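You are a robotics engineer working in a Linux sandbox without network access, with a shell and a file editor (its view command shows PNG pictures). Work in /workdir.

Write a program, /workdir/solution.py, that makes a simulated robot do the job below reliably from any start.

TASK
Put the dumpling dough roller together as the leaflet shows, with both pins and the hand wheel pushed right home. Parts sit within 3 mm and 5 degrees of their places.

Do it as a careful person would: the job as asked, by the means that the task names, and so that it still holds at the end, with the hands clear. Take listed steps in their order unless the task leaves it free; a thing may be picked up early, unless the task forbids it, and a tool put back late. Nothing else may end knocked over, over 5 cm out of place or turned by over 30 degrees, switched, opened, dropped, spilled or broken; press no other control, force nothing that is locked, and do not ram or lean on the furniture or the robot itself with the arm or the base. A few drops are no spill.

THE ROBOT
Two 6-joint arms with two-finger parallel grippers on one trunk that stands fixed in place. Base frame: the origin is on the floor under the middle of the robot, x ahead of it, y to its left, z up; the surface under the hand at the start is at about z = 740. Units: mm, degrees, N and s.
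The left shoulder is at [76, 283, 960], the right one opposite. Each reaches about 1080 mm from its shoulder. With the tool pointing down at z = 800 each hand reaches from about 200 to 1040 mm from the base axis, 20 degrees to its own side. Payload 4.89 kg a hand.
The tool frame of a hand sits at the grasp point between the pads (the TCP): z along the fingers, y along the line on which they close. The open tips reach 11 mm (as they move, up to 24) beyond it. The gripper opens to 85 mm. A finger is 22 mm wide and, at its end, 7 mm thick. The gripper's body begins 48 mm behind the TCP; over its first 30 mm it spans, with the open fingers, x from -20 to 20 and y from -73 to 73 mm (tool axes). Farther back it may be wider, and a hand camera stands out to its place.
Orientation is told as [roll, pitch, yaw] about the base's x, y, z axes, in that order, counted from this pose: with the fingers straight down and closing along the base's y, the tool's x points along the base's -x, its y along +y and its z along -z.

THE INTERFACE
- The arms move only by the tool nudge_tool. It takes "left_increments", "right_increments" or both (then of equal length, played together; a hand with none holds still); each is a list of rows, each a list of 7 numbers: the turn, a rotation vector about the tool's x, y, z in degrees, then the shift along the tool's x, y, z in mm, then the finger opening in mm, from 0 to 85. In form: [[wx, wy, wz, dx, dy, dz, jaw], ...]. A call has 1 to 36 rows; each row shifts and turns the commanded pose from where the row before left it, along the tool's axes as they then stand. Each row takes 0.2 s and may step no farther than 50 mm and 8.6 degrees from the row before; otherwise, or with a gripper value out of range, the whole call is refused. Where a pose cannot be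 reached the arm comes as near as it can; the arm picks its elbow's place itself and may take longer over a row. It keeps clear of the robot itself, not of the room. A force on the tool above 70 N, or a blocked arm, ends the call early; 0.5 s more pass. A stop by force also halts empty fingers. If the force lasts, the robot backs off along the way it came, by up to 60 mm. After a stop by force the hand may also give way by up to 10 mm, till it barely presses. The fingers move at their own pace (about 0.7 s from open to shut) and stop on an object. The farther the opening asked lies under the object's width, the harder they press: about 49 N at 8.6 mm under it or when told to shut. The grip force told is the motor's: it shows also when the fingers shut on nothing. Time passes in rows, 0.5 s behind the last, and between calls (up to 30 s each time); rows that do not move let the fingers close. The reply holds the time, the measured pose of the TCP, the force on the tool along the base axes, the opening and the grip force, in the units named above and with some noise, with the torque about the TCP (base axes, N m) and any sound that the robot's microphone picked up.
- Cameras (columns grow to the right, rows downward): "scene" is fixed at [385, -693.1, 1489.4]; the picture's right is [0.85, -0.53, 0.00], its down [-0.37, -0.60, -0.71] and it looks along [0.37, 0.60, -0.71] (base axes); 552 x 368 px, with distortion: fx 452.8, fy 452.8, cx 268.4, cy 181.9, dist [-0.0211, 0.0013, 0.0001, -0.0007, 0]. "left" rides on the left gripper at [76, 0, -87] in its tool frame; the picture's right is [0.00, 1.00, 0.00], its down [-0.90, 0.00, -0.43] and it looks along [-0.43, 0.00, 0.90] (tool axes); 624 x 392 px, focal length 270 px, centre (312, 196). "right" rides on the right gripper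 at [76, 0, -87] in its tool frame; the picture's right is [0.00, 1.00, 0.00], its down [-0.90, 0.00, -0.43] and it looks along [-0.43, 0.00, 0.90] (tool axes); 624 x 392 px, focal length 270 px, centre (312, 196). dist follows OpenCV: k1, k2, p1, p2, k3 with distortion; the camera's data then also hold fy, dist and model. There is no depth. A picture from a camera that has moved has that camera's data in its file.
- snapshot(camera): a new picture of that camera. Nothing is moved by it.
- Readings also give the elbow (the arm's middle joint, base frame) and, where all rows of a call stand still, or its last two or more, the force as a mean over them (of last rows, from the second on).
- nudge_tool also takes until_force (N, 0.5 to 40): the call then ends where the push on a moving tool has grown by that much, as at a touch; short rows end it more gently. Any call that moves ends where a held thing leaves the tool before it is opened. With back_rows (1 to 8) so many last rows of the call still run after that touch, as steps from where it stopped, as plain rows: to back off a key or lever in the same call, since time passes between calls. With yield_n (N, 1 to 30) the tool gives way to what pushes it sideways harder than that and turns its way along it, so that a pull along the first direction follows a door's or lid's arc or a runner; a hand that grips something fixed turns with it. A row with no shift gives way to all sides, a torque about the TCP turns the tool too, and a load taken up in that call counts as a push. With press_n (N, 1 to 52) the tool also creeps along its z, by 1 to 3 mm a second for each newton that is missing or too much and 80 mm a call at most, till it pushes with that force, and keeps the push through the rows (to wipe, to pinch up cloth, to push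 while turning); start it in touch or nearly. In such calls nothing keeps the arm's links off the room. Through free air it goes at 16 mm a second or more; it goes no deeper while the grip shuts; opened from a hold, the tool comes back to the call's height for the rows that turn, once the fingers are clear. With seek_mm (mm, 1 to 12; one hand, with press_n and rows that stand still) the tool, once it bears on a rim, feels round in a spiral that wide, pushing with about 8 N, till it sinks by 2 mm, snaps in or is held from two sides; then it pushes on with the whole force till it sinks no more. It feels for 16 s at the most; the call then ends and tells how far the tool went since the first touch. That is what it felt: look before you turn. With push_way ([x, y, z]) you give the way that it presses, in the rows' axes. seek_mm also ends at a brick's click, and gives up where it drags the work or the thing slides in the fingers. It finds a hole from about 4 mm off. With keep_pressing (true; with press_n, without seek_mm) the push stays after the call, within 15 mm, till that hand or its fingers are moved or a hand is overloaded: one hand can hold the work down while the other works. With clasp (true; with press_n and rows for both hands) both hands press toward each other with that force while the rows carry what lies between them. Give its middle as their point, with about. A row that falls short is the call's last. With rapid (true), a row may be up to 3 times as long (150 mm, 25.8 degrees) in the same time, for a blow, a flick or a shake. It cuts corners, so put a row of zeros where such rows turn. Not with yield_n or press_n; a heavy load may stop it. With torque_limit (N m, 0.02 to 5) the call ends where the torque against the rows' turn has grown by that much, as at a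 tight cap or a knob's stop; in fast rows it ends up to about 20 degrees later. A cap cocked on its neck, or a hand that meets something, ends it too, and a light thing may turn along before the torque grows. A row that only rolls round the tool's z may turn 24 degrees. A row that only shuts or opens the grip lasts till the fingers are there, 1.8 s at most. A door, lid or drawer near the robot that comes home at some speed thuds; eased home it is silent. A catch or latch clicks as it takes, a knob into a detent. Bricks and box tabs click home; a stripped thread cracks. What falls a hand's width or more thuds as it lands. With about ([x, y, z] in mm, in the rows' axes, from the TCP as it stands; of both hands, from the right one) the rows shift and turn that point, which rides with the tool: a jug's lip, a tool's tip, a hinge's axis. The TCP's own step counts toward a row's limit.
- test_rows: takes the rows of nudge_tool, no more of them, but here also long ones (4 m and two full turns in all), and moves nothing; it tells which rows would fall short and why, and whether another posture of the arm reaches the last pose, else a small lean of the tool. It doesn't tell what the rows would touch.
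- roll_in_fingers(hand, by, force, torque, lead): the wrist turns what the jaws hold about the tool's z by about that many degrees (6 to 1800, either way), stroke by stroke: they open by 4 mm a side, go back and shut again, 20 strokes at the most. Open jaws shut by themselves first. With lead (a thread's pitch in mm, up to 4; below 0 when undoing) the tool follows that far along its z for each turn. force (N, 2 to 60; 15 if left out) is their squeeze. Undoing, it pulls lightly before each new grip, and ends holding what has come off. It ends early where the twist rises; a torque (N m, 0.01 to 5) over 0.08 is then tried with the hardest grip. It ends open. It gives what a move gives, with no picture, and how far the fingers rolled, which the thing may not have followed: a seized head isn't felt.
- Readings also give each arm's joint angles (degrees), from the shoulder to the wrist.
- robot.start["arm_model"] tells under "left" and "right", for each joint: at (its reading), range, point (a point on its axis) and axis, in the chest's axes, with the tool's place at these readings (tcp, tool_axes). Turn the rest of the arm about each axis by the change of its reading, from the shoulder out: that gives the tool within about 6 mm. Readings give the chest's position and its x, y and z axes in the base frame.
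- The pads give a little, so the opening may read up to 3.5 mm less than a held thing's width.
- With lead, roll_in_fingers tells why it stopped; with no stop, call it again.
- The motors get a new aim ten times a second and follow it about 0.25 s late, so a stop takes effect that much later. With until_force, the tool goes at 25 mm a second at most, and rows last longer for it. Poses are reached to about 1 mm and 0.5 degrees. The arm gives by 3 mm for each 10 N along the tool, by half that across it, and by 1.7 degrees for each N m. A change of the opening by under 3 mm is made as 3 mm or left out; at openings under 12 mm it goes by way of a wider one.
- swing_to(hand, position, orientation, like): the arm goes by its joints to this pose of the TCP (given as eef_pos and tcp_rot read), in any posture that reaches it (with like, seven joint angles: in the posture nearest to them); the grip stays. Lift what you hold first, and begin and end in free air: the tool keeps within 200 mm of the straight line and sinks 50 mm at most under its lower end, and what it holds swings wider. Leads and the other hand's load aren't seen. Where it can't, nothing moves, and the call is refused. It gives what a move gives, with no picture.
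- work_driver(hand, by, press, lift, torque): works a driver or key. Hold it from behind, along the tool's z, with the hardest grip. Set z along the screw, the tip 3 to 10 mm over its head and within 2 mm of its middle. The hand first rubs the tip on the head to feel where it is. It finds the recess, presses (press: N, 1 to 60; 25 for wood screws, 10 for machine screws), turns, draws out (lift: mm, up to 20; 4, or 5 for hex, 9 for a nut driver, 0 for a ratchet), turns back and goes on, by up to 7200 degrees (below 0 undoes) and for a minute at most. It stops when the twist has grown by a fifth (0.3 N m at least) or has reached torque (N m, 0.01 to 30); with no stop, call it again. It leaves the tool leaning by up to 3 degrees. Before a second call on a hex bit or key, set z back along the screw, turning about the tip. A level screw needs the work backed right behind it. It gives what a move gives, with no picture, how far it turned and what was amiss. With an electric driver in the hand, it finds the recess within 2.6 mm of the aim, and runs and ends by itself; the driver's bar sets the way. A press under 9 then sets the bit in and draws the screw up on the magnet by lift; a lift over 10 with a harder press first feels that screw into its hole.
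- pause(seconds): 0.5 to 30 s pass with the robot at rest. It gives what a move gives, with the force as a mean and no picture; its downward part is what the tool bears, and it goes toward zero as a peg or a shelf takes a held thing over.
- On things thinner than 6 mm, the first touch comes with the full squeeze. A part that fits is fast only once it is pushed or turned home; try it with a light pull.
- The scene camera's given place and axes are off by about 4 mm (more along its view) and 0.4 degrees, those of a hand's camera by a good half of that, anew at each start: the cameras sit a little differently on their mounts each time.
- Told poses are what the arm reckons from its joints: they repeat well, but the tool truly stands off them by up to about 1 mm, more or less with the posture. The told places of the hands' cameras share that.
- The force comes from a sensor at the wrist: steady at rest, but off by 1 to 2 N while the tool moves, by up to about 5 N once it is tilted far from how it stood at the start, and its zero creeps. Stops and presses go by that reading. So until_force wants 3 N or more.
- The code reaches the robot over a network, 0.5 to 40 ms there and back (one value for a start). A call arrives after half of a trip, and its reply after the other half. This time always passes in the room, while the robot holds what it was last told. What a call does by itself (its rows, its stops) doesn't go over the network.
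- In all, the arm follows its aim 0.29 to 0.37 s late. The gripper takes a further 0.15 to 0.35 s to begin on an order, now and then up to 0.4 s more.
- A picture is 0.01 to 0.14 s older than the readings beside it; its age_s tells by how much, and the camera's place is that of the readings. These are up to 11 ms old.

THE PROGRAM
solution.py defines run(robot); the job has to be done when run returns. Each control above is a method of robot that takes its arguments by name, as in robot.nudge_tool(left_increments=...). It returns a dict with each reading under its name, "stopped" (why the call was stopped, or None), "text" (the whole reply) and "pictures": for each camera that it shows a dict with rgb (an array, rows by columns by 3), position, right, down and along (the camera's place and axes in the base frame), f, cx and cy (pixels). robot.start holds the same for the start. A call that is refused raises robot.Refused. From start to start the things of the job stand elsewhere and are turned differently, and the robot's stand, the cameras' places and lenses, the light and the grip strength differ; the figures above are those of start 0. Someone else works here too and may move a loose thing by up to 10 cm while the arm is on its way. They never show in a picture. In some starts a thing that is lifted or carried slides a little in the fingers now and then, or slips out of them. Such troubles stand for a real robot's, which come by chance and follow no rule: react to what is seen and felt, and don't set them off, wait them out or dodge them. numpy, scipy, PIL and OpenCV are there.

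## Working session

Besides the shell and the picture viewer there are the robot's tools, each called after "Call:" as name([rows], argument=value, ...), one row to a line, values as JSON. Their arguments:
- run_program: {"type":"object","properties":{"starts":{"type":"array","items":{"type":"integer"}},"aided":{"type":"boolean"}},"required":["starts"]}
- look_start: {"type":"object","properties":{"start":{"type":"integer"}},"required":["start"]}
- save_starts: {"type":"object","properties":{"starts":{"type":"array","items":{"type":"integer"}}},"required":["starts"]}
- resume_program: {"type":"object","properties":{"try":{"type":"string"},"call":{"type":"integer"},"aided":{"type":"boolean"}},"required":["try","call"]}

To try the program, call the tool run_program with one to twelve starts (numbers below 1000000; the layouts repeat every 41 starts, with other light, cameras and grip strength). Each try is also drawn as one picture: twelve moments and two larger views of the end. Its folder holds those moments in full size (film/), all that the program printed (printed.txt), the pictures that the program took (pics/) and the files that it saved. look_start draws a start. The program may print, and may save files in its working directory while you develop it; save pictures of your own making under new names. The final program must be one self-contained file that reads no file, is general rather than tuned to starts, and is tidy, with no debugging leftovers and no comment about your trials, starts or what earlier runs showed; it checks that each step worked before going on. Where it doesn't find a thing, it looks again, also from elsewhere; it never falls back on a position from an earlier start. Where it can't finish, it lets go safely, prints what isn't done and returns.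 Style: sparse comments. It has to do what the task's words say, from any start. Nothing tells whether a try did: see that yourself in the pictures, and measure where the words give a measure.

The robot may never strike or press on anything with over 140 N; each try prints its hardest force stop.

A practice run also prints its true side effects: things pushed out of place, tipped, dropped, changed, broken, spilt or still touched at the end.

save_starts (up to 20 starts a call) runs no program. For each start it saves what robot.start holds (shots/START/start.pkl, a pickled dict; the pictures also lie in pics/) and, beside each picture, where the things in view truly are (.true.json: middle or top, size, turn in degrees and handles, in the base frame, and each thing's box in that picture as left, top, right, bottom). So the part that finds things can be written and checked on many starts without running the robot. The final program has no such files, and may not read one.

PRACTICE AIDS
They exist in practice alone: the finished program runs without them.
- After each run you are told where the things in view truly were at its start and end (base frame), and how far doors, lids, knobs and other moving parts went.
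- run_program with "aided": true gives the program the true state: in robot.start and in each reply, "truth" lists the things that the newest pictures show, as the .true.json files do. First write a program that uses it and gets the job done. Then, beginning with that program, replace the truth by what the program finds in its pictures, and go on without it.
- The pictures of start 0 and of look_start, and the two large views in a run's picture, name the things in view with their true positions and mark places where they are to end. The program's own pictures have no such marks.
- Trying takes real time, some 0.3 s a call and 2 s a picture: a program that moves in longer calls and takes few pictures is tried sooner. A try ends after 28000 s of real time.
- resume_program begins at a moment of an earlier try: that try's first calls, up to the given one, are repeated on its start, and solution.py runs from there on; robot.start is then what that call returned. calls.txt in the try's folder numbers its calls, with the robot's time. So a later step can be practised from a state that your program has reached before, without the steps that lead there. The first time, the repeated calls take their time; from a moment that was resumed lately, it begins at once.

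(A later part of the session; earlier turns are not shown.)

```bash
cd /workdir && cat src/d_arm.py
```

```text
class Arm:
    """One arm. `aim` is where its tool stands when nothing pushes on it; rows are reckoned from there."""

    def __init__(self, robot, hand):
        self.robot, self.hand = robot, hand
        self.side = 1 if hand == "left" else -1
        self.chain = Chain(np.add(robot.start["chest position"], (60, 420 * self.side, 0)))
        self.mount, self.skew, self.calibrated = np.eye(4), np.eye(4), False
        self.tone = table_tone(robot.start["pictures"][hand]["rgb"])
        self.read(robot.start)
        self.aim, self.jaw = self.pose, 85.0
        self.load, self.hold, self.grip = None, None, None

    def read(self, reply):
        def get(name):
            return np.array(reply[f"{self.hand}_{name}"], float)

        self.told = pose(get("eef_pos"), Rotation.from_euler("xyz", get("tcp_rot"), degrees=True).as_matrix()) @ DOWN
        self.pose = self.told @ self.skew
        self.force, self.width, self.stopped = get("wrist_force"), float(get("width")), reply["stopped"]
        for line in reply["text"].split("\n"):  #DEV
            if not line.startswith(("left", "right", "chest", "time")) and "by as much as was asked" not in line: note("  TEXT", line[:200])  #DEV

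    def look(self):
        """Takes a picture; from then on the tool's pose is reckoned as that picture has it."""
        picture = Picture(self.robot.snapshot(camera=self.hand)["pictures"][self.hand], self)
        self.skew = inv(self.told) @ picture.tool
        self.aim, self.pose = self.aim @ inv(self.pose) @ picture.tool, picture.tool
        if self.load:
            self.load.T = self.pose @ self.hold
        return picture

    def bodies(self, T=None):
        """The hand and the forearm as things, with the tool at T or where it is."""
        T = self.pose if T is None else T
        found, q = [Thing("hand", T, hand_shape(self.width))], self.chain.joints(T)
        if np.isfinite(q).all():
            centres, radii = self.chain.balls(q)
            ball = unit(np.delete(box(*[(-1, 0, 1)] * 3), 13, axis=0))
            limbs = [np.vstack([centres[k] + radii[k] * ball for k in ends]) for ends in ((0, 7), (8, 11), (12, 15), (16, 17))]
            found.append(Thing("arm", np.eye(4), Shape(limbs, spacing=40.0)))
        return found

    def go(self, *poses, jaw=None, step=45.0, rest=1, free=True, **options):
        """Moves along straight lines through the poses. False where the move was stopped or fell short."""
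        self.jaw = float(np.clip(self.jaw if jaw is None else jaw, 0, 85))
        track = [self.aim]
        for goal in poses:
            start = track[-1]
            mm, degrees = apart(start, goal)
            n = int(max(mm / step, degrees / min(8.0, step / 3))) + 1
            track += [between(start, goal, (k + 1) / n) for k in range(n)]
        if poses and apart(*track[-2:])[0] > 15:
            track.insert(-1, between(*track[-2:], 0.75))
        track += track[-1:] * rest
        for k in range(0, len(track) - 1, 36):
            part = track[k:k + 37]
            rows = [np.r_[np.roll(untwist(inv(a) @ b), 3), self.jaw].tolist() for a, b in zip(part, part[1:])]
            self.read(self.robot.nudge_tool(**{f"{self.hand}_increments": rows}, **options))
            mm, degrees = apart(part[-1], self.pose)
            if self.stopped or free and (mm > 15 or degrees > 6):
                self.aim = self.pose
                return False
        self.aim = track[-1]
        if free:
            self.aim = between(self.aim, self.pose, 0.5 if mm < 1.5 and degrees < 1 else 1)
        return True

    def sweep(self, start, goal):
        """The poses on the way that turns every joint evenly."""
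        a, b = self.chain.joints(start), self.chain.joints(goal)
        if not np.isfinite(a + b).all():
            return [between(start, goal, t) for t in np.linspace(0, 1, 12)[1:]]
        n = int(max(apart(start, goal)[0] / 36, np.abs(a - b).max() / 7, apart(start, goal)[1] / 7)) + 1
        return [self.chain.tool(q) for q in np.linspace(a, b, n + 1)[1:-1]] + [goal]
```

```bash
cd /workdir && cat src/e_see.py
```

```text
# ---------------------------------------------------------------- pictures

def ramp(v, low, high):
    return np.clip((v - low) / (high - low), 0, 1)


def tones(rgb):
    """Per pixel: green against red, green against blue, and brightness, all as logarithms."""
    light = np.log(cv2.GaussianBlur(rgb.astype(np.float32), (0, 0), 0.8) + 6)
    return np.dstack([light[..., 1] - light[..., 0], light[..., 1] - light[..., 2], light.mean(2)])


def table_tone(rgb):
    t = tones(rgb)[:230].reshape(-1, 3)
    green = t[:, 0] + t[:, 1]
    mint = (green > 0.16) & (green < 0.48) & (t[:, 0] > -0.02) & (t[:, 2] > 4.3)
    return np.median(t[mint], 0) if mint.sum() > 500 else np.array([0.15, 0.12, 5.1], np.float32)


def colour_maps(rgb, reference):
    """How well each pixel fits each material, judged against the table's colour."""
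    a, b, light = np.moveaxis(tones(rgb) - reference, 2, 0)
    mint = ramp(np.hypot((a + b) / 2.1, a - b), 0.075, 0.04)
    if (mint > 0.9).sum() > 5000:
        light = light - np.median(light[mint > 0.9])
    plain = ramp(a, -0.32, -0.26) * ramp(a, -0.05, -0.09) * ramp(b, 0.24, 0.16)
    brass = ramp(b, 0.2, 0.4) * ramp(a, 0.05, -0.05)
    maps = {"table": mint * ramp(light, -1.5, -1.1),
            "board": ramp(np.hypot(a + 0.125, b + 0.135), 0.085, 0.05) * ramp(light, -0.25, -0.4) * ramp(light, -1.3, -0.9),
            "brass": brass * ramp(b + 1.6 * a, -0.3, -0.1), "wood": ramp(b, 0.1, 0.2) * ramp(b + 1.6 * a, -0.1, -0.3) * ramp(a, -0.9, -0.8),
            "red": ramp(a + b, -0.4, -0.65) * ramp(b, 0.45, 0.3), "green": ramp(np.minimum(a, b), 0.06, 0.16),
            "pale": plain * np.maximum(ramp(light, -0.5, -0.25), ramp(b, -0.08, -0.04) * ramp(light, -1.2, -0.9)),
            "dark": ramp(b, 0.2, 0.1) * ramp(a, -0.35, -0.25) * ramp(a, 0.1, 0.0) * ramp(light, -0.7, -1.0)}
    maps["ground"] = np.maximum(maps["table"], maps["board"])
    maps["thin"] = cv2.dilate(maps["pale"], np.ones((3, 3)))
    return {name: (255 * m).astype(np.uint8) for name, m in maps.items()}


def sample(image, uv):
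    uv = uv.astype(np.float32)
    flat = uv.reshape(len(uv), -1, 2)
    out = cv2.remap(image, flat[..., 0], flat[..., 1], cv2.INTER_LINEAR)
    return out.reshape(uv.shape[:-1] + image.shape[2:]).astype(np.float32)


class Picture:
    def __init__(self, data, arm):
        self.arm, self.f, self.centre = arm, data["f"], np.array([data["cx"], data["cy"]]) - 0.5
        axes = Rotation.from_matrix(np.array([data["right"], data["down"], data["along"]]).T).as_matrix()
        self.told = pose(data["position"], axes)
        self.tool = self.told @ inv(CAMERA)
        self.error = np.eye(4)
        self.maps = colour_maps(data["rgb"], arm.tone)
        soft = np.sqrt(data["rgb"].astype(np.float32) + 4) / 2
        self.slopes = cv2.Scharr(soft, -1, 1, 0), cv2.Scharr(soft, -1, 0, 1)
        self.clear = 255 - self.cover([(hand_shape(arm.width), self.tool)], 5 if arm.calibrated else 12)
        self.clear[:4], self.clear[-4:], self.clear[:, :4], self.clear[:, -4:] = 0, 0, 0, 0

    @property
    def T(self):
        return self.told @ self.arm.mount @ self.error

    def project(self, pts):
        c = apply(inv(self.T), pts)
        return np.where(c[..., 2:] > 15, c[..., :2] / np.maximum(c[..., 2:], 15) * self.f + self.centre, -1e4)

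    def cover(self, bodies, grow):
        mask = np.zeros(self.maps["table"].shape, np.uint8)
        for shape, T in bodies:
            for solid in shape.solids:
                c = apply(inv(self.T) @ T, solid)
                front, back = c[c[:, 2] > 20][:, None], c[c[:, 2] <= 20][None]
                if front.size:
                    cut = front + (back - front) * (front[..., 2:] - 20) / (front[..., 2:] - back[..., 2:])
                    c = np.vstack([front[:, 0], cut.reshape(-1, 3)])
                    cv2.fillConvexPoly(mask, cv2.convexHull((c[:, :2] / c[:, 2:] * self.f + self.centre).astype(np.int32)), 255)
        return cv2.dilate(mask, cv2.getStructuringElement(cv2.MORPH_ELLIPSE, (2 * grow + 1,) * 2))

    def shows(self, pts, others):
        """Which points lie in the picture, hidden neither by the hand nor by the other things."""
        if not len(pts):
            return np.zeros(0, bool)
        seen = sample(self.clear, self.project(pts)) > 250
        eye = self.T[:3, 3]
        rays = unit(pts - eye)
        for thing in others:
            to = thing.middle - eye
            near = seen & (to @ to - np.maximum(rays @ to, 0) ** 2 < thing.shape.radius ** 2)
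            if near.any():
                back = inv(thing.T)
                seen[near] = ~thing.shape.hides(apply(back, eye), apply(back, pts[near]))
        return seen

    def edges(self, thing, others, most=400):
        """The thing's edge points in view: place, pixel, outward normal, and whether they are on its outline."""
        shape, eye = thing.shape, self.T[:3, 3]
        span = np.linalg.norm(thing.middle - eye)
        own_eye = apply(inv(thing.T), eye)
        if np.abs(self.project(thing.middle) - self.centre).max() > 330 + 600 * shape.radius / span and span > 2 * shape.radius:
            return None
        rim = shape.rim(own_eye)
        index = np.flatnonzero(rim | shape.sharp)
        count = int(most * 220 / span * np.sqrt(shape.radius / 25))
        index = index[np.linspace(0, len(index) - 1, min(len(index), count)).astype(int)]
        index = index[self.shows(apply(thing.T, shape.points[index]), others)]
        index = index[~shape.hides(own_eye, shape.points[index])]
        if len(index) < 6:
            return None
        rot, pts = thing.T[:3, :3], apply(thing.T, shape.points[index])
        uv = self.project(pts)
        normal = unit(self.project(pts + 0.1 * shape.tangents[index] @ rot.T) - uv)[:, ::-1] * (-1, 1)
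        out = self.project(pts + 0.1 * (shape.side1[index] + shape.side2[index]) @ rot.T) - uv
        normal *= np.where((out * normal).sum(1) < 0, -1, 1)[:, None]
        return pts, uv, normal, rim[index]

    def leverage(self, pts, normal, axes):
        """Pixels that each point moves along its normal per mm and degree of a twist in these axes."""
        c = apply(inv(self.T), pts)
        pull = np.c_[normal, -(normal * c[:, :2]).sum(1) / c[:, 2]] * self.f / c[:, 2:]
        pull = pull @ self.T[:3, :3].T @ axes[:3, :3]
        return np.c_[pull, np.radians(np.cross(apply(inv(axes), pts), pull))]

    def contrast(self, uv, normal, steps):
        """The strength of picture edges at these steps along the normals, and how squarely they cross."""
        at = uv[:, None] + steps[:, None] * normal[:, None]
        gx, gy = (sample(s, at) for s in self.slopes)
        nx, ny = normal[:, 0, None, None], normal[:, 1, None, None]
        across, along = np.linalg.norm(gx * nx + gy * ny, axis=2), np.linalg.norm(gy * nx - gx * ny, axis=2)
        return across, ramp(across / (along + 1e-3), 1.2, 2.5)

    def border(self, uv, normal, steps, colour):
        """Near 1 where the colour ends at these steps along the normals."""
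        inner, outer = (sample(self.maps[colour], uv[:, None] + (steps + s)[:, None] * normal[:, None]) for s in (-1.8, 2.2))
        return (inner - outer) / 255

    def offsets(self, uv, normal, reach):
        """Where the nearest edge lies along each normal, and how sure that is."""
        steps = np.arange(-reach - 0.5, reach + 0.6, 0.5)
        strength, square = self.contrast(uv, normal, steps)
        left, mid, right = strength[:, :-2], strength[:, 1:-1], strength[:, 2:]
        merit = (mid >= left) * (mid > right) * mid * square[:, 1:-1] * np.exp(-1.4 * (steps[1:-1] / reach) ** 2)
        best = np.arange(len(uv)), merit.argmax(1)
        bend = np.minimum(left[best] - 2 * mid[best] + right[best], -1e-6)
        found = steps[1:-1][best[1]] + np.clip(0.25 * (left[best] - right[best]) / bend, -0.5, 0.5)
        return found, ramp(mid[best], 3, 12) * square[:, 1:-1][best] * (merit[best] > 0)


# ---------------------------------------------------------------- fitting models to pictures

COLOURS = {"frame": "pale", "leaflet": "pale", "board": "board", "left board": "board", "right board": "board",
           "tray": "pale", "square": "pale", "plain": "pale", "pin": "pale", "low": "brass", "tall": "brass",
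           "drilled": "brass", "yellow": "brass", "green": "green", "wheel": "red"}
MARKS = {"frame": (box((-41, 41), (-68, -62, -56, -50, -46), [11.2]), "red"),
         "pin": (box([0], (-50, -45, -40, -35), [0]), "dark"), "wheel": (box((25, 32, 39, 46), [0], [-43]), "wood")}
FREE, FLAT = (4, 4, 4, 6, 6, 8), (5, 5, 0.05, 0.01, 0.01, 3)


def search(thing, pictures, others, spread, axes=None):
    """Tries many small moves of the thing at once and takes the one that suits edges and colour best."""
    axes = pose(thing.middle) if axes is None else axes
    steps, tables, levers = np.arange(-24.0, 25), [], []
    for picture in pictures:
        seen = picture.edges(thing, others, 250)
        if seen is not None:
            pts, uv, normal, rim = seen
            pitch = np.clip(170 / np.linalg.norm(thing.middle - picture.T[:3, 3]), 0.7, 1.2)
            strength, square = picture.contrast(uv, normal, steps * pitch)
            tables.append(ramp(strength, 3, 16) * square + rim[:, None] * picture.border(uv, normal, steps * pitch, COLOURS[thing.kind]))
            levers.append(picture.leverage(pts, normal, axes) * spread / pitch)
    if not tables:
        return
    table, lever = np.vstack(tables), np.vstack(levers).astype(np.float32)
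    table[:, [0, -1]] = 0
    rng, rows = np.random.default_rng(0), np.arange(len(table)) * len(steps)
    moves = np.vstack([np.zeros(6), rng.normal(size=(400, 6))])
    for blur, width in ((2.0, 0.45), (1.5, 0.3), (1.0, 0.2), (0.7, 0.12), (0.5, 0.07), (0.4, 0)):
        cells = np.clip(moves.astype(np.float32) @ lever.T + 24.5, 0, 48).astype(np.int32) + rows
        merit = ndimage.gaussian_filter1d(table, blur, axis=1).ravel()[cells].mean(1) - 0.002 * (moves ** 2).sum(1)
        moves = moves[np.argsort(-merit)[:12]]
        moves = np.vstack([moves, np.repeat(moves, 20, axis=0) + width * rng.normal(size=(240, 6))])
    thing.T = axes @ twist(moves[0] * spread) @ inv(axes) @ thing.T


def fit(things, pictures, others=(), spread=FREE, reaches=(3, 2.5, 2, 2), axes=None, expected=None, slack=None, calibrate=False):
    """Moves the things until their edges match the pictures.

    `spread` is how far each may be from its `expected` pose (mm, degrees) in its `axes`, and `reaches` are the search
    widths in pixels. `slack` frees each picture's pose by so many mm, `calibrate` the cameras on their mounts too.
    """
    arms = list(dict.fromkeys(p.arm for p in pictures)) if calibrate else []
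    loose = pictures if slack is not None else []
    pivots = axes or [pose(t.middle) for t in things]
    starts = [inv(pivot) @ T for pivot, T in zip(pivots, expected or [t.T for t in things])]
    spreads = [*np.broadcast_to(spread, (len(things), 6)), *[(3, 3, 5, 0.3, 0.3, 0.3)] * len(arms),
               *np.outer(np.broadcast_to(slack or 0, len(loose)), (1, 1, 1, 0.125, 0.125, 0.125))]
    stiff = 1 / np.concatenate(spreads) ** 2
    state = np.array([untwist(inv(pivot) @ t.T @ inv(start)) for pivot, t, start in zip(pivots, things, starts)]
                     + [untwist(a.mount) for a in arms] + [untwist(p.error) for p in loose])
    for reach in reaches:
        H, g = np.diag(stiff), -stiff * state.ravel()
        for (i, thing), (j, picture) in itertools.product(enumerate(things), enumerate(pictures)):
            seen = picture.edges(thing, [t for t in (*things, *others) if t is not thing])
            if seen is None:
                continue
            pts, uv, normal, _ = seen
            off, sure = picture.offsets(uv, normal, reach)
            weight = sure / (1 + (off / max(reach / 3, 0.6)) ** 2) ** 1.5
            blocks = [i] + ([len(things) + arms.index(picture.arm)] if arms else []) + ([len(things) + len(arms) + j] if loose else [])
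            J = np.c_[picture.leverage(pts, normal, pivots[i] @ pose(state[i, :3])),
                      np.tile(-picture.leverage(pts, normal, picture.T), len(blocks) - 1)]
            cells = (6 * np.array(blocks)[:, None] + np.arange(6)).ravel()
            H[np.ix_(cells, cells)] += J.T @ (J * weight[:, None])
            g[cells] += J.T @ (weight * off)
        for row, change in zip(state, np.linalg.solve(H, g).reshape(-1, 6)):
            row[:] = np.r_[row[:3] + change[:3], untwist(twist(change) @ twist(row))[3:]]
        for thing, pivot, start, row in zip(things, pivots, starts, state):
            thing.T = pivot @ twist(row) @ start
        for arm, row in zip(arms, state[len(things):]):
            arm.mount = twist(row)
        for picture, row in zip(loose, state[len(things) + len(arms):]):
            picture.error = twist(row)


def judge(thing, pictures, others=()):
    """How well the pictures bear the thing out, from 0 to about 1."""
    others = [t for t in others if t is not thing]
    colour, sums = COLOURS[thing.kind], np.zeros((4, 2))
    marks, paint = MARKS.get(thing.kind, (np.zeros((0, 3)), None))
    for picture in pictures:
        seen = picture.edges(thing, others)
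        if seen is None:
            continue
        _, uv, normal, rim = seen
        strength, square = picture.contrast(uv, normal, np.array([-0.5, 0, 0.5]))
        sums[0] += (ramp(strength, 3, 12) * square).max(1).sum(), len(uv)
        sums[1] += picture.border(uv, normal, np.zeros(1), colour)[rim].sum(), rim.sum()
        pts = apply(thing.T, thing.shape.inside)
        uv = picture.project(pts[picture.shows(pts, others)])
        if len(uv):
            sums[2] += (sample(picture.maps[colour], uv) - sample(picture.maps["table"], uv)).sum() / 255, len(uv)
        pts = apply(thing.T, marks)
        uv = picture.project(pts[picture.shows(pts + 20 * unit(picture.T[:3, 3] - pts), others + [thing])])
        if len(uv):
            sums[3] += (sample(picture.maps[paint], uv) / 255 - 0.35).sum(), len(uv)
    thing.parts = sums[:, 0] / (sums[:, 1] + (10, 5, 3, 2))  #DEV
    return float(sums[:, 0] / (sums[:, 1] + (10, 5, 3, 2)) @ (0.5, 0.35, 0.2, 0.25))


# ---------------------------------------------------------------- searching

BLOCKS = ("low", "tall", "drilled")
UPRIGHT, FLIPPED, ON_SIDE, ON_END = np.eye(4), turn(X, 180), turn(Y, 90), turn(X, 90)
RESTS = {"low": [UPRIGHT, FLIPPED, ON_SIDE, ON_END], "drilled": [UPRIGHT, FLIPPED, ON_SIDE, ON_END],
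         "tall": [UPRIGHT, ON_SIDE, ON_END], "tray": [UPRIGHT, FLIPPED],
         "wheel": [UPRIGHT, turn(Y, -90), turn(Y, 114)], "yellow": [UPRIGHT, ON_END], "green": [UPRIGHT, ON_END]}
HALF_TURN = [np.eye(4), turn(Z, 180)]
SYMMETRIES = {"low": HALF_TURN, "drilled": HALF_TURN, "tray": HALF_TURN, "yellow": HALF_TURN, "green": HALF_TURN,
              "board": HALF_TURN, "tall": HALF_TURN + [turn(X, 180), turn(Y, 180)]}


def resting(kind, rest, height=TABLE):
    return shift(z=height - apply(rest, SHAPES[kind].corners)[:, 2].min()) @ rest


class Volume:
    """For the cells of a grid over the table: what colours the pictures show there."""
    CELL, LAYER, LAYERS, BORDER = 4.0, 6.0, 22, 70

    def __init__(self, pictures, known=(), top=None, low=(280, -820), high=(1280, 780)):
        self.origin = np.array([*low, TABLE])
        self.size = tuple(int((b - a) / self.CELL) + 1 for a, b in zip(low, high))
        self.pictures, self.fields = pictures, {}
        self.clear = [p.clear & ~p.cover([(t.shape, t.T) for t in known if "board" not in t.kind], 3) for p in pictures]
        self.views = self.gather(lambda p: 255)
        self.top = self.table_top() if top is None else top
        self.on_table = np.zeros(self.size, np.uint8)
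        cv2.fillConvexPoly(self.on_table, ((self.top - low) / self.CELL)[:, ::-1].astype(np.int32), 1)
        self.on_table = cv2.erode(self.on_table, np.ones((11, 11)))

    def table_top(self):
        mint = self.gather(lambda p: p.maps["table"])[0] > 0.5 * self.views[0] + 0.3
        patches = ndimage.label(ndimage.binary_opening(mint, iterations=2))[0]
        cells = np.argwhere(np.isin(patches, np.flatnonzero(np.bincount(patches.ravel())[1:] > 1000) + 1))
        return cells[ConvexHull(cells).vertices] * self.CELL + self.origin[:2]

    def gather(self, image_of):
        total = np.zeros((self.LAYERS, *self.size), np.float32)
        for picture, clear in zip(self.pictures, self.clear):
            image = clear & image_of(picture)
            P = np.c_[np.diag([picture.f, picture.f, 0])[:, :2], [*picture.centre, 1]] @ (inv(picture.T) @ pose(self.origin))[:3]
            rows, columns = np.ogrid[:self.size[0], :self.size[1]]
            for k in range(self.LAYERS):
                H = np.c_[P[:, 1] * self.CELL, P[:, 0] * self.CELL, P[:, 2] * (k + 0.5) * self.LAYER + P[:, 3]]
                ahead = H[2, 0] * columns + H[2, 1] * rows + H[2, 2] > 20
                total[k] += ahead * cv2.warpPerspective(image, H, self.size[::-1], flags=cv2.INTER_LINEAR | cv2.WARP_INVERSE_MAP)
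        return total / 255

    def field(self, colour):
        """Near 1 where all pictures show that colour, below 0 where some see through to the ground."""
        if colour not in self.fields:
            ground = "table" if colour == "board" else "ground"
            value = self.gather(lambda p: p.maps[colour]) - 1.2 * self.gather(lambda p: cv2.subtract(p.maps[ground], p.maps[colour]))
            value /= self.views + 1.2
            self.fields[colour] = np.pad(np.maximum(value, -0.5), ((0, 0), (self.BORDER,) * 2, (self.BORDER,) * 2))
        return self.fields[colour]

    def propose(self, kind, rest, heights, count):
        """The likeliest poses of a thing that rests like this."""
        shape = SHAPES[kind]
        field = self.field("thin" if kind == "pin" else COLOURS[kind])
        T = resting(kind, rest, 0)
        inside, beside = (p[p[:, 2] < self.LAYER * (self.LAYERS - 3)] for p in (apply(T, shape.inside), shape.beside(T)))
        stride = 1 + int(shape.radius // 70)
        likely = cv2.dilate((field.max(0) > 0.22).astype(np.uint8), np.ones((3, 3), np.uint8))
        cells = np.argwhere((likely & np.pad(self.on_table, self.BORDER))[::stride, ::stride]) * stride
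        if not len(cells):
            return []
        centres = (cells @ (field.shape[2], 1))[:, None]
        yaws = np.linspace(0, 360, 4 * int(np.clip(shape.radius / 6, 7, 15)), endpoint=False)
        tries = list(itertools.product(np.arange(220, 321, 4) if kind == "leaflet" else yaws, heights))

        def probe(field, pts, yaw, height):
            i, j, k = (apply(shift(z=height) @ turn(Z, yaw), pts) / (self.CELL, self.CELL, self.LAYER) - (0, 0, 0.5)).round().astype(int).T
            return field.ravel()[centres + (np.maximum(k, 0) * field.shape[1] + i) * field.shape[2] + j]

        merit = np.array([probe(field, inside, *t).mean(1) - 0.7 * np.maximum(probe(field, beside, *t), 0).mean(1) for t in tries])
        if kind in MARKS:
            marks, paint = MARKS[kind]
            merit += [0.4 * np.maximum(probe(self.field(paint), apply(T, marks), *t), 0).mean(1) for t in tries]
        yaws, found = np.array(tries)[:, 0], []
        period = 180 if any(abs(angle((rest @ S @ inv(rest))[:3, 0], -X) + angle((rest @ S @ inv(rest))[:3, 1], -Y)) < 1
                            for S in SYMMETRIES.get(kind, ())) else 360
        while len(found) < count and merit.max() > max(0.1, 0.4 * found[0][0] if found else 0):
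            t, c = np.unravel_index(merit.argmax(), merit.shape)
            at = self.origin + (*(cells[c] - self.BORDER) * self.CELL, tries[t][1])
            found.append((merit[t, c], pose(at) @ turn(Z, yaws[t]) @ T))
            alike = np.abs((yaws - yaws[t] + period / 2) % period - period / 2) < 50
            merit[np.ix_(alike, np.linalg.norm(cells - cells[c], axis=1) * self.CELL < 0.6 * shape.radius)] = 0
        return found


def gap(a, b):
    """The distance between two things; below 0 by how deep they reach into each other."""
    least = np.linalg.norm(a.middle - b.middle) - a.shape.radius - b.shape.radius
    if least > 0:
        return least + 20
    return min(q.shape.distance(apply(inv(q.T) @ p.T, p.shape.sparse)).min() for p, q in ((a, b), (b, a)))


def clashes(a, b):
    return gap(a, b) < -4 or COLOURS[a.kind] == COLOURS[b.kind] and np.linalg.norm(a.middle - b.middle) < 18


def best_views(thing, pictures, others, count):
    probes = apply(thing.T, thing.shape.inside[:25])
    worth = np.array([p.shows(probes, others).mean() / np.linalg.norm(p.T[:3, 3] - thing.middle) for p in pictures])
    return [pictures[k] for k in np.argsort(-worth)[:count] if worth[k] > 0.2 * worth.max()]


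def settle(thing, pictures, others, rounds=2):
    """Fits a thing from a rough pose and scores it; it has to rest on something."""
    others = [t for t in others if t is not thing]
    large = thing.shape.radius > 110
    views = best_views(thing, pictures, others, 9 if large else 5)
    spread = np.array(FLAT if large else FREE) * np.repeat((1, min(1, (40 / thing.shape.radius) ** 0.5)), 3)
    for _ in range(rounds):
        search(thing, views, others, spread)
    fit([thing], views, others, spread, (2.5, 2, 2))
    room = min([apply(thing.T, thing.shape.corners)[:, 2].min() - TABLE] + [gap(thing, t) for t in others])
    odd = thing.kind in ("low", "drilled", "tray") and thing.T[2, 2] < -0.7 or thing.kind in BLOCKS and abs(thing.T[2, 1]) > 0.7
    thing.score = judge(thing, views, others) - 0.025 * max(abs(room) - 2, 0) - 0.04 * odd
    return thing.score


def look_alikes(thing):
    """Other kinds and poses that the thing's pictures could be mistaken for."""
    kind, T = thing.kind, thing.T
    if kind in ("square", "plain"):
        return [(k, T @ shift(x) @ turn(Z, a) @ turn(X, roll)) for k, roll in (("plain", 0), ("square", 0), ("square", 45))
                for a in (0, 180) for x in (-40, -30, -15, 0, 15, 30, 40)]
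    if kind == "pin":
        return [(kind, T @ shift(y=y) @ turn(Z, a)) for y, a in ((-7, 0), (7, 0), (26, 180), (0, 180))]
    if kind == "wheel":
        return [(kind, T @ shift(x=1.5) @ turn(Z, a) @ shift(x=-1.5) @ turn(X, roll)) for a in (0, 180) for roll in range(0, 360, 30)]
    if kind in BLOCKS:
        bottom = apply(T, thing.shape.corners)[:, 2].min()
        yaw = heading(T[:2, 1] if abs(T[2, 1]) < 0.7 else T[:2, 2]) - 90
        base = shift(*T[:2, 3]) @ turn(Z, yaw)
        flat = [(k, base @ turn(Z, a) @ resting(k, rest, bottom)) for k in BLOCKS for rest in RESTS[k]
                for a in ((0, 90, 180, 270) if rest is ON_SIDE and abs(T[2, 0]) > 0.7 else (0,))]
        return [(kind, T @ turn(X, 180))] + [(kind, pose(thing.middle) @ turn(base[:3, :3] @ axis, a) @ pose(-thing.middle) @ T)
                                             for axis in (X, Y) for a in (-14, 14)] + flat
    nudges = [shift(6), shift(-6), shift(y=6), shift(y=-6), turn(Z, 4), turn(Z, -4)]
    return [(kind, T @ nudge) for nudge in nudges + [turn(Z, 180)] * (kind == "frame")]


def polish(thing, pictures, others, kinds):
    """The best of a thing and its look-alikes of the given kinds."""
    others = [t for t in others if t is not thing]
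    views = best_views(thing, pictures, others, 5)
    tries = [Thing(kind, T) for kind, T in look_alikes(thing) if kind in kinds]
    tries = sorted(tries, key=lambda t: -judge(t, views, others))[:8]
    for other in tries:
        settle(other, pictures, others, 1 + (thing.shape.radius > 110))
    best = max([thing] + tries, key=lambda t: t.score - 0.01 * (t is not thing))
    best.rivals = sorted([(round(t.score, 2), t.kind) for t in [thing] + tries if t is not best and (t.kind != best.kind or min(apart(t.T @ S, best.T)[1] for S in SYMMETRIES.get(t.kind, [np.eye(4)])) > 50)])[::-1][:3]  #DEV
    return best


def find(kinds, volume, known, least=0.42):
    """The things of these kinds that best explain the pictures, as far as they are found."""
    tries = []
    for kind in dict.fromkeys(kinds):
        heights = (0,) if SHAPES[kind].radius > 110 else (0, 7, 15) if kind in ("square", "plain", "pin") else (0, 7)
        count = 3 + 2 * len(kinds) if kind == "pin" else 2 + len(kinds)
        tries += [Thing(kind, T) for rest in RESTS.get(kind, [UPRIGHT]) for _, T in volume.propose(kind, rest, heights, count)]
    for thing in tries:
        settle(thing, volume.pictures, known, 1)
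    left, found = list(kinds), []
    while left and tries:
        best = max(tries, key=lambda t: t.score)
        tries.remove(best)
        if best.score < least - 0.15:
            break
        best = polish(best, volume.pictures, known + found, left)
        if best.score < least:
            continue
        found.append(best)
        left.remove(best.kind)
        tries = [t for t in tries if t.kind in left and not clashes(t, best)]
        for thing in tries:
            if thing.score > 0.25 and gap(thing, best) < 25:
                settle(thing, volume.pictures, known + found, 1)
    return found
```

```bash
cd /workdir && cat src/f_plan.py
```

```text
# ---------------------------------------------------------------- seats and grips

POST_TOP, HOVER = 146.7, 8.0


class Seat:
    """Where a part ends in the frame's axes, the way it goes in, how deep, and how far short it may be let go."""

    def __init__(self, name, kind, at, way=-Z, depth=None, shorts=(0,)):
        self.name, self.kind, self.T, self.way, self.shorts = name, kind, pose(at), way, shorts
        self.depth = depth or POST_TOP - at[2] - SHAPES[kind].low[2]
        self.travel, self.part = self.depth + HOVER, None


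def seats():
    def pair(name, kind, y, z, *args, **options):
        return [Seat(f"{name} on the {side} side", kind, (x, y, z), *args, **options) for side, x in (("gear", -56.2), ("wheel", 56.2))]

    slides = (0, 4, 8, 12, 16, 20, 25)
    return [Seat("flour tray", "tray", (0, 0, 20), depth=14), *pair("low block", "low", 0, 63.7, shorts=slides),
            Seat("square-ended roller", "square", (0, 0, 71.2)), *pair("tall block", "tall", 0, 93.7, shorts=slides[:3]),
            Seat("plain roller", "plain", (0, 0, 115.2)), *pair("drilled block", "drilled", 0, 130.7, shorts=slides[:4]),
            *pair("pin", "pin", -9.4, 134.8, Y, 83, (0, 6, 12, 20, 28, 36)), Seat("green plate", "green", (0, 30.1, 109), shorts=slides[:3]),
            Seat("yellow plate", "yellow", (0, -30.1, 109), shorts=slides[:3]), Seat("hand wheel", "wheel", (85, 0, 71.2), -X, 25.5, (0, 4, 8, 11, 14))]


def ways_round(kind):
    """The turns of a part that leave it right in its seat, each with a cost."""
    if kind in ("plain", "pin"):
        return [(turn(X if kind == "plain" else Y, a), 0) for a in range(-60, 61, 20)]
    if kind in ("square", "wheel"):
        return [(turn(X, a), 2.0 * (kind == "wheel" and a != 0)) for a in (0, 90, 180, 270)]
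    return [(S, 0) for S in SYMMETRIES[kind]]


def upright(thing):
    """Renames the roll of a round part so that its z points up as far as its symmetry allows."""
    if thing.kind in ("plain", "square", "pin"):
        rolls = [thing.T @ turn(Y if thing.kind == "pin" else X, a) for a in range(0, 360, 90 if thing.kind == "square" else 2)]
        thing.T = max(rolls, key=lambda T: T[2, 2])


def pulls(part):
    """Small turns, in its own axes, that the closing fingers can give a part: a leaning wheel is raised on its rim."""
    up = part.T[2, :3]
    slope = np.degrees(np.arcsin(min(1, abs(up[0]))))
    if part.kind != "wheel" or not 5 < slope < 80:
        return [np.eye(4)]
    foot = (7.4 if up[0] < 0 else -4.5) * X - 59.5 * unit(up * (0, 1, 1))
    hinge = unit(np.cross(X, up)) * np.sign(-up[0])
    return [pose(foot) @ turn(hinge, a) @ pose(-foot) for a in (0, 8, 12, 17) if a < slope + 2]


def lean(axis, degrees, v):
    return turn(axis, degrees)[:3, :3] @ v


@functools.cache
def grips(kind):
    """Tool poses in the part's axes, with the part's width there and a cost."""
    found, half = [], SHAPES[kind].high

    def add(tips, closing, approach, width, cost):
        for y in (closing, -closing):
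            found.append((pose(tips - tip_reach(width) * approach, np.c_[np.cross(y, approach), y, approach]), width, cost))

    if kind in BLOCKS:
        for k, degrees in itertools.product(range(3), range(0, 360, 15)):
            closing, approach = np.eye(3)[k], lean(np.eye(3)[k], degrees, np.eye(3)[k - 1])
            surface = (half / np.maximum(np.abs(approach), 1e-6)).min()
            for depth, cost in ((17, 0.0), (12, 0.15), (9, 0.6)) if k == 0 else ((surface + 4, 0.3), (surface - 2, 0.8)):
                add((depth - surface) * approach, closing, approach, 2 * half[k], cost)
    elif kind in ("square", "plain"):
        for roll, tilt, x in itertools.product(range(-60, 61, 15), (0, -15, 15, -30, 30), (0, -12, 12, -22, 24)):
            approach = lean(X, roll, lean(Y, tilt, -Z))
            add(11 * approach + (x - 3) * X, lean(X, roll, Y), approach, 42, (x / 14) ** 2)
    elif kind == "pin":
        for roll, tilt, (depth, cost) in itertools.product(range(-40, 41, 20), range(-60, 61, 15), ((9, 0), (6, 0.2), (3, 1.0))):
            approach = lean(Y, roll, lean(X, tilt, -Z))
            add(depth * approach - 43 * Y, lean(Y, roll, X), approach, 23.4, cost)
    elif kind == "tray":
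        for x, tilt, flip in itertools.product((0, -6, 6, -11, 11, -16, 16), (0, -10, 10), (1, -1)):
            add(np.array([x, 0, -3.0 * flip]), Y, lean(Y, tilt, -Z * flip), 57, abs(x) / 20)
        for roll in (30, 60, 120, 150, 210, 240, 300, 330):
            add(np.zeros(3), Y, lean(Y, roll, -Z), 57, 3)
    elif kind == "wheel":
        for roll in range(0, 360, 15):
            approach = lean(X, roll, -Z)
            for radius, cost in ((36, 0), (43, 0.4)):
                add(1.5 * X - radius * approach, X, approach, 12, cost)
        for roll, tilt in itertools.product(range(0, 180, 30), (0, -25, 25, -50, 50)):
            approach = lean(X, roll, lean(Y, tilt, -X))
            add(np.array([39, 0, -43]) + 13 * approach, lean(X, roll, Y), approach, 17, 2.5)
        for roll in range(0, 180, 30):
            add(-5.7 * X, lean(X, roll, Y), X, 30, 2.5)
    else:
        for x, tilt in itertools.product((0, -18, 18, -30, 30), range(-75, 76, 15)):
            add(np.array([x, 0, 59 - 22 * np.cos(np.radians(tilt))]), Y, lean(Y, tilt, -Z), 4, abs(x) / 40 + abs(tilt) / 100)
    return [np.array(column) for column in zip(*found)]


# ---------------------------------------------------------------- room to move

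def nearest(shape, T, thing, limit):
    """The distance between a shape at T and a thing, or `limit` if it is at least that."""
    if np.linalg.norm(apply(T, shape.middle) - thing.middle) > shape.radius + thing.shape.radius + limit:
        return limit
    across = inv(T) @ thing.T
    for a, b, M in ((shape, thing.shape, across), (thing.shape, shape, inv(across))):
        pts = apply(M, b.skin)
        pts = pts[((pts > a.low - limit) & (pts < a.high + limit)).all(1)]
        if len(pts):
            limit = min(limit, a.distance(pts).min())
    return limit


def has_room(shape, T, things, margin):
    return (apply(T, shape.corners)[:, 2].min() > TABLE + margin
            and all(nearest(shape, T, t, need) >= need for t in things for need in [max(margin, 12 * (t.kind == "leaflet"))]))


def arm_has_room(arm, T, things, margin=12):
    if not np.isfinite(arm.chain.strain(T)) or T[1, 3] * arm.side < -340:
        return False
    centres, radii = arm.chain.balls(arm.chain.joints(T))
    return (centres[:, 2] - radii).min() > TABLE + margin and all(
        (t.shape.distance(apply(inv(t.T), centres)) - radii).min() > margin for t in things if t.shape.radius > 60)


def line_is_free(arm, a, b, opening, things, margin, every=14):
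    steps = np.linspace(0, 1, int(apart(a, b)[0] / every) + 2)
    return (all(has_room(hand_shape(opening), between(a, b, t), things, margin) for t in steps)
            and all(arm_has_room(arm, T, things) for T in (a, b)))


def route(arm, goal, things, load=None):
    """Poses that lead up, across and down to the goal, or None. `load` is a shape and its pose in the hand."""
    bodies = [(hand_shape(opening), np.eye(4)) for opening in {round(arm.width), round(arm.jaw)}] + ([load] if load else [])

    def free(poses, easy_ends):
        for T in poses:
            away = min(np.linalg.norm(T[:3, 3] - end[:3, 3]) for end in easy_ends)
            margin = min(20, away / 6 - 2)
            if away > 8 and not (arm_has_room(arm, T, things) and all(has_room(s, T @ at, things, margin) for s, at in bodies)):
                return False
        return True

    def exits(T):
        rise = max(0, TABLE + 190 - min(apply(T @ at, s.corners)[:, 2].min() for s, at in bodies))
        inward = unit((arm.chain.base - T[:3, 3]) * (1, 1, 0))
        for up, back in ((1, 0), (1, 40), (1, 90), (1, 160), (0.5, 0), (0.5, 60), (0.5, 160), (1.5, 100), (0, 0)):
            for lead in (0, 40) if back else (0,):
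                corner = moved(T, min(lead, rise) * Z)
                top = moved(T, up * rise * Z + back * inward)
                way = [between(a, b, t) for a, b in ((T, corner), (corner, top)) for t in np.linspace(0, 1, int(apart(a, b)[0] / 25) + 2)[1:]]
                if arm.chain.strain(top) < arm.chain.strain(T) + 1.2 and free(way, [T]):
                    yield [corner, top] if lead else [top]
                    break

    ends = arm.aim, goal
    if apart(*ends)[0] < 70 and apart(*ends)[1] < 30 and free([between(*ends, t) for t in (0.25, 0.5, 0.75)], ends):
        return [goal]
    outs, ins = (list(itertools.islice(exits(T), 3)) for T in ends)
    hubs = [[]] + [[shift(x, y * arm.side, 1120) @ DOWN] for x, y in ((560, 250), (500, 50), (520, 480))]
    for hub, out, into in itertools.product(hubs, outs, ins):
        stops = [out[-1], *hub, into[-1]]
        across = [T for a, b in zip(stops, stops[1:]) for T in arm.sweep(a, b)]
        if free(across, ends):
            return out + out[-1:] + across + into[::-1] + [goal]
    return None


def lookouts(arm, marks, side, things, rivals):
    """Tool poses, best first, from which the camera sees the marks from about `side`, well clear of `rivals`."""
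    poses, costs, target = [], [], marks.mean(0)
    for azimuth, height, span, roll in itertools.product(range(0, 360, 15), (15, 30, 45, 60), (200, 250, 310, 390), range(0, 360, 45)):
        view = turn(Z, azimuth) @ turn(Y, height) @ shift(-span) @ turn(Y, 90) @ turn(Z, roll - 90)
        poses.append(pose(target) @ view @ inv(CAMERA))
        costs.append(span / 130 - 3 * abs(view[:3, 2] @ side) + angle(poses[-1][:3, 2], -Z) / 80)
    costs = np.array(costs) + arm.chain.strain(np.array(poses))
    for k in np.argsort(costs)[:min(500, np.isfinite(costs).sum())]:
        T, eye = poses[k], apply(poses[k], CAMERA[:3, 3])
        if not arm_has_room(arm, T, things + rivals, 40):
            continue
        hidden = np.any([t.shape.hides(apply(inv(t.T), eye), apply(inv(t.T), marks)) for t in things + rivals], axis=0)
        if hidden.mean() < 0.45 and has_room(hand_shape(arm.width), T, things, 25) and has_room(hand_shape(arm.width), T, rivals, 45):
            yield T


# ---------------------------------------------------------------- choosing arms and grips

BACK_OFF = 45.0


def check_pick(arm, part, T, width, things):
    """The cost and the finger opening for taking (or setting down) a part with the tool at T, or None."""
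    if not arm_has_room(arm, moved(T, 30 * Z), things) or not line_is_free(arm, T, T @ shift(z=-30), width + 8, [part], 0.5):
        return None
    for spare, margin, cost in ((16, 2.5, 0), (10, 1.5, 0.7), (6, 0.7, 2.5)):
        if line_is_free(arm, T, T @ shift(z=-BACK_OFF), min(85, width + spare), things, margin):
            return cost, min(85, width + spare)
    return None


def check_seat(arm, seat, home, way, G, width, things):
    """The cost, how far short of home the part is let go, and the pose to withdraw to; or None."""
    hover = moved(home, -seat.travel * way)
    if not has_room(SHAPES[seat.kind], hover, [t for t in things if not t.built and t.kind != "frame"], 2):
        return None
    for short in seat.shorts:
        part = Thing(seat.kind, moved(home, -short * way))
        T = part.T @ G
        if has_room(hand_shape(width + 5), T, things, 1.2):
            for back in (T @ shift(z=-BACK_OFF), moved(T, 60 * Z)):
                if (line_is_free(arm, T, back, width + 5, things, 1.0) and line_is_free(arm, T, back, width + 5, [part], 0.3)
                        and line_is_free(arm, T, hover @ G, width, things, 1.2)):
                    return short / 8, short, inv(T) @ back
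            if not line_is_free(arm, hover @ G, hover @ G, width, things, 1.2):
                break
    return None


def spare_places(kind, things, top):
    """Poses in which a part can be laid on free table between the arms."""
    rests = [turn(Y, 11), turn(Y, 114)] if kind == "wheel" else [turn(X, -6)] if kind == "pin" else RESTS.get(kind, [UPRIGHT])
    if kind in ("yellow", "green"):
        return []
    spots = np.array([(x, y, TABLE + 5) for x in range(420, 900, 25) for y in range(-400, 401, 25)], float)
    room = np.min([t.shape.distance(apply(inv(t.T), spots)) for t in things], axis=0)
    room = np.minimum(room, [cv2.pointPolygonTest(top.astype(np.float32), (x, y), True) for x, y, _ in spots]) - SHAPES[kind].radius
    worth = np.where(room > 12, np.minimum(room, 70) - np.hypot(spots[:, 0] - 600, spots[:, 1]) / 6, -np.inf)
    places = []
    while len(places) < 3 and np.isfinite(worth.max()):
        places.append(spots[worth.argmax()])
        worth[np.linalg.norm(spots - places[-1], axis=1) < 130] = -np.inf
    return [shift(*p[:2]) @ turn(Z, yaw) @ resting(kind, rest) for p in places for yaw in range(0, 360, 30) for rest in rests]


class Move:
    """One carry: with this arm and grip, to a seat or (with `short` None) to a place on the table."""

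    def __init__(self, arm, G, width, opening, pull, target, short=None, back=None):
        self.arm, self.G, self.width, self.opening, self.pull = arm, G, width, opening, pull
        self.target, self.short, self.back = target, short, back


def plan(arms, part, seat, home, way, things, top, failed=()):
    """The cheapest chain of carries that takes the part to its seat: its cost and its first move."""
    G, widths, grip_costs = grips(part.kind)
    things, holder = [t for t in things if t is not part], [arm for arm in arms if arm.load is part]
    if holder:
        G, widths, grip_costs = np.r_[G, [inv(holder[0].hold)]], np.r_[widths, holder[0].grip.width], np.r_[grip_costs, 0]
    turns, ends = pulls(part), ways_round(part.kind)
    states = np.array([part.T @ S for S in turns] + [home @ S for S, _ in ends] + spare_places(part.kind, things, top))
    starts, goals, relays = slice(len(turns)), slice(len(turns), len(turns) + len(ends)), slice(len(turns) + len(ends), None)
    tools = states[:, None] @ G
    tilt = np.degrees(np.arccos(np.clip(-tools[..., 2, 2], -1, 1)))
    lowest = np.stack([(tools[:, g, 2, :3] @ hand_shape(w + 6).corners.T).min(1) for g, w in enumerate(widths)], 1) + tools[..., 2, 3]
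    base = np.where((lowest > TABLE + 0.7) & (tilt < 100), (tilt / 45) ** 2 + grip_costs / 2, np.inf)
    base[starts] += np.arange(len(turns))[:, None]
    base[goals] += np.array([c for _, c in ends])[:, None]
    away = tools @ shift(z=-BACK_OFF)
    away[goals] = tools[goals] - pose(seat.travel * way) + np.eye(4)
    costs = np.array([base + np.maximum(arm.chain.strain(tools), arm.chain.strain(away)) for arm in arms])
    for arm, T in failed:
        costs[arms.index(arm), starts] += 3 * (np.abs(tools[starts] - T)[..., :3, :] / (0.3, 0.3, 0.3, 8) < 1).all((2, 3))
    checked = {}
    if holder:
        cell = arms.index(holder[0]), 0, len(G) - 1
        costs[:, starts], costs[1 - cell[0], :, -1] = np.inf, np.inf
        costs[cell], checked[cell] = 0, (0, None)
    while len(checked) < 2500:
        onward, values = [costs[:, goals].min(1)], []
        for _ in range(2 if len(states) > relays.start else 0):
            values.append((costs[:, relays] + onward[-1][:, None]).min((0, 2)) + 5)
            onward.append((costs[:, relays] + values[-1][:, None]).min(1))
        totals = costs[:, starts].min(1) + np.array(onward)
        hops, a, g = np.unravel_index(totals.argmin(), totals.shape)
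        if not np.isfinite(totals.min()):
            break
        chain = [(a, costs[a, starts, g].argmin(), g)]
        for level in range(hops - 1, -1, -1):
            s = relays.start + (costs[a, relays, g] + values[level]).argmin()
            chain.append((a, s, g))
            a, g = np.unravel_index((costs[:, s] + onward[level]).argmin(), (len(arms), len(G)))
            chain.append((a, s, g))
        chain.append((a, goals.start + costs[a, goals, g].argmin(), g))
        fresh = [cell for cell in chain[-1:] + chain[:-1] if cell not in checked]
        if not fresh:
            (a, s, g), end = chain[:2]
            note("  chain", *[f"{arms[a].hand[0]}{tilt[s, g]:.0f}" for a, s, g in chain])  #DEV
            return totals.min(), Move(arms[a], G[g], widths[g], checked[a, s, g][1], turns[s], states[end[1]], *(() if hops else checked[end][1:]))
        a, s, g = cell = fresh[0]
        if s < starts.stop:
            checked[cell] = check_pick(arms[a], part, tools[s, g], widths[g] + 2 * apart(tools[s, g], tools[0, g])[0], things)
        elif s < goals.stop:
            checked[cell] = check_seat(arms[a], seat, states[s], way, G[g], widths[g], things)
        else:
            checked[cell] = check_pick(arms[a], Thing(part.kind, states[s]), tools[s, g], widths[g], things)
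        costs[cell] += checked[cell][0] if checked[cell] else np.inf
    return np.inf, None


def pushes(arms, part, home, way, short, things):
    """Ways to push a part home with the finger tips, best first: the arm, its opening, and its pose with the part home."""
    opening, reach = {"wheel": (16, 10.5), "pin": (0, 54.5)}.get(part.kind, (0, part.shape.high[2]))
    hand, things, tries = hand_shape(opening), [t for t in things if t is not part], []
    for roll, tilt, flip in itertools.product(range(0, 360, 15), (0, 15, 30, 45, 60, 70, 78, 90, 102, 115), (1, -1)):
        closing = lean(way, roll, unit(np.cross(way, X + 0.3 * Y + 0.1 * Z)) if abs(way[2]) > 0.7 else np.cross(way, Z))
        approach = lean(closing, tilt, way)
        x = flip * np.cross(closing, approach)
        tip = home[:3, 3] - reach * way - 11 * np.sign(np.round(x @ way, 3)) * x + 4 * (tilt > 85) * approach
        tries.append(pose(tip - tip_reach(opening) * approach, np.c_[x, flip * closing, approach]))
    tries = np.array(tries)
    costs = np.array([arm.chain.strain(tries) for arm in arms]) + 3 * (1 + tries[:, 2, 2]) + 6 * np.maximum(-tries[:, :3, 2] @ way + 0.1, 0)
    seated = Thing(part.kind, moved(part.T, short * way))
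    for a, k in zip(*np.unravel_index(np.argsort(costs, None)[:np.isfinite(costs).sum()], costs.shape)):
        overlap = nearest(hand, tries[k], seated, 0.0)
        T = moved(tries[k], 1.1 * min(overlap + 0.8, 0) * way)
        start = moved(T, -(short + 7) * way)
        if (overlap > (-9 if part.kind == "pin" else -1) and line_is_free(arms[a], start, moved(T, 3 * way), opening, things, 1.0)
                and line_is_free(arms[a], start, start @ shift(z=-BACK_OFF), opening, things + [part], 2.0)):
            yield arms[a], opening, T
```

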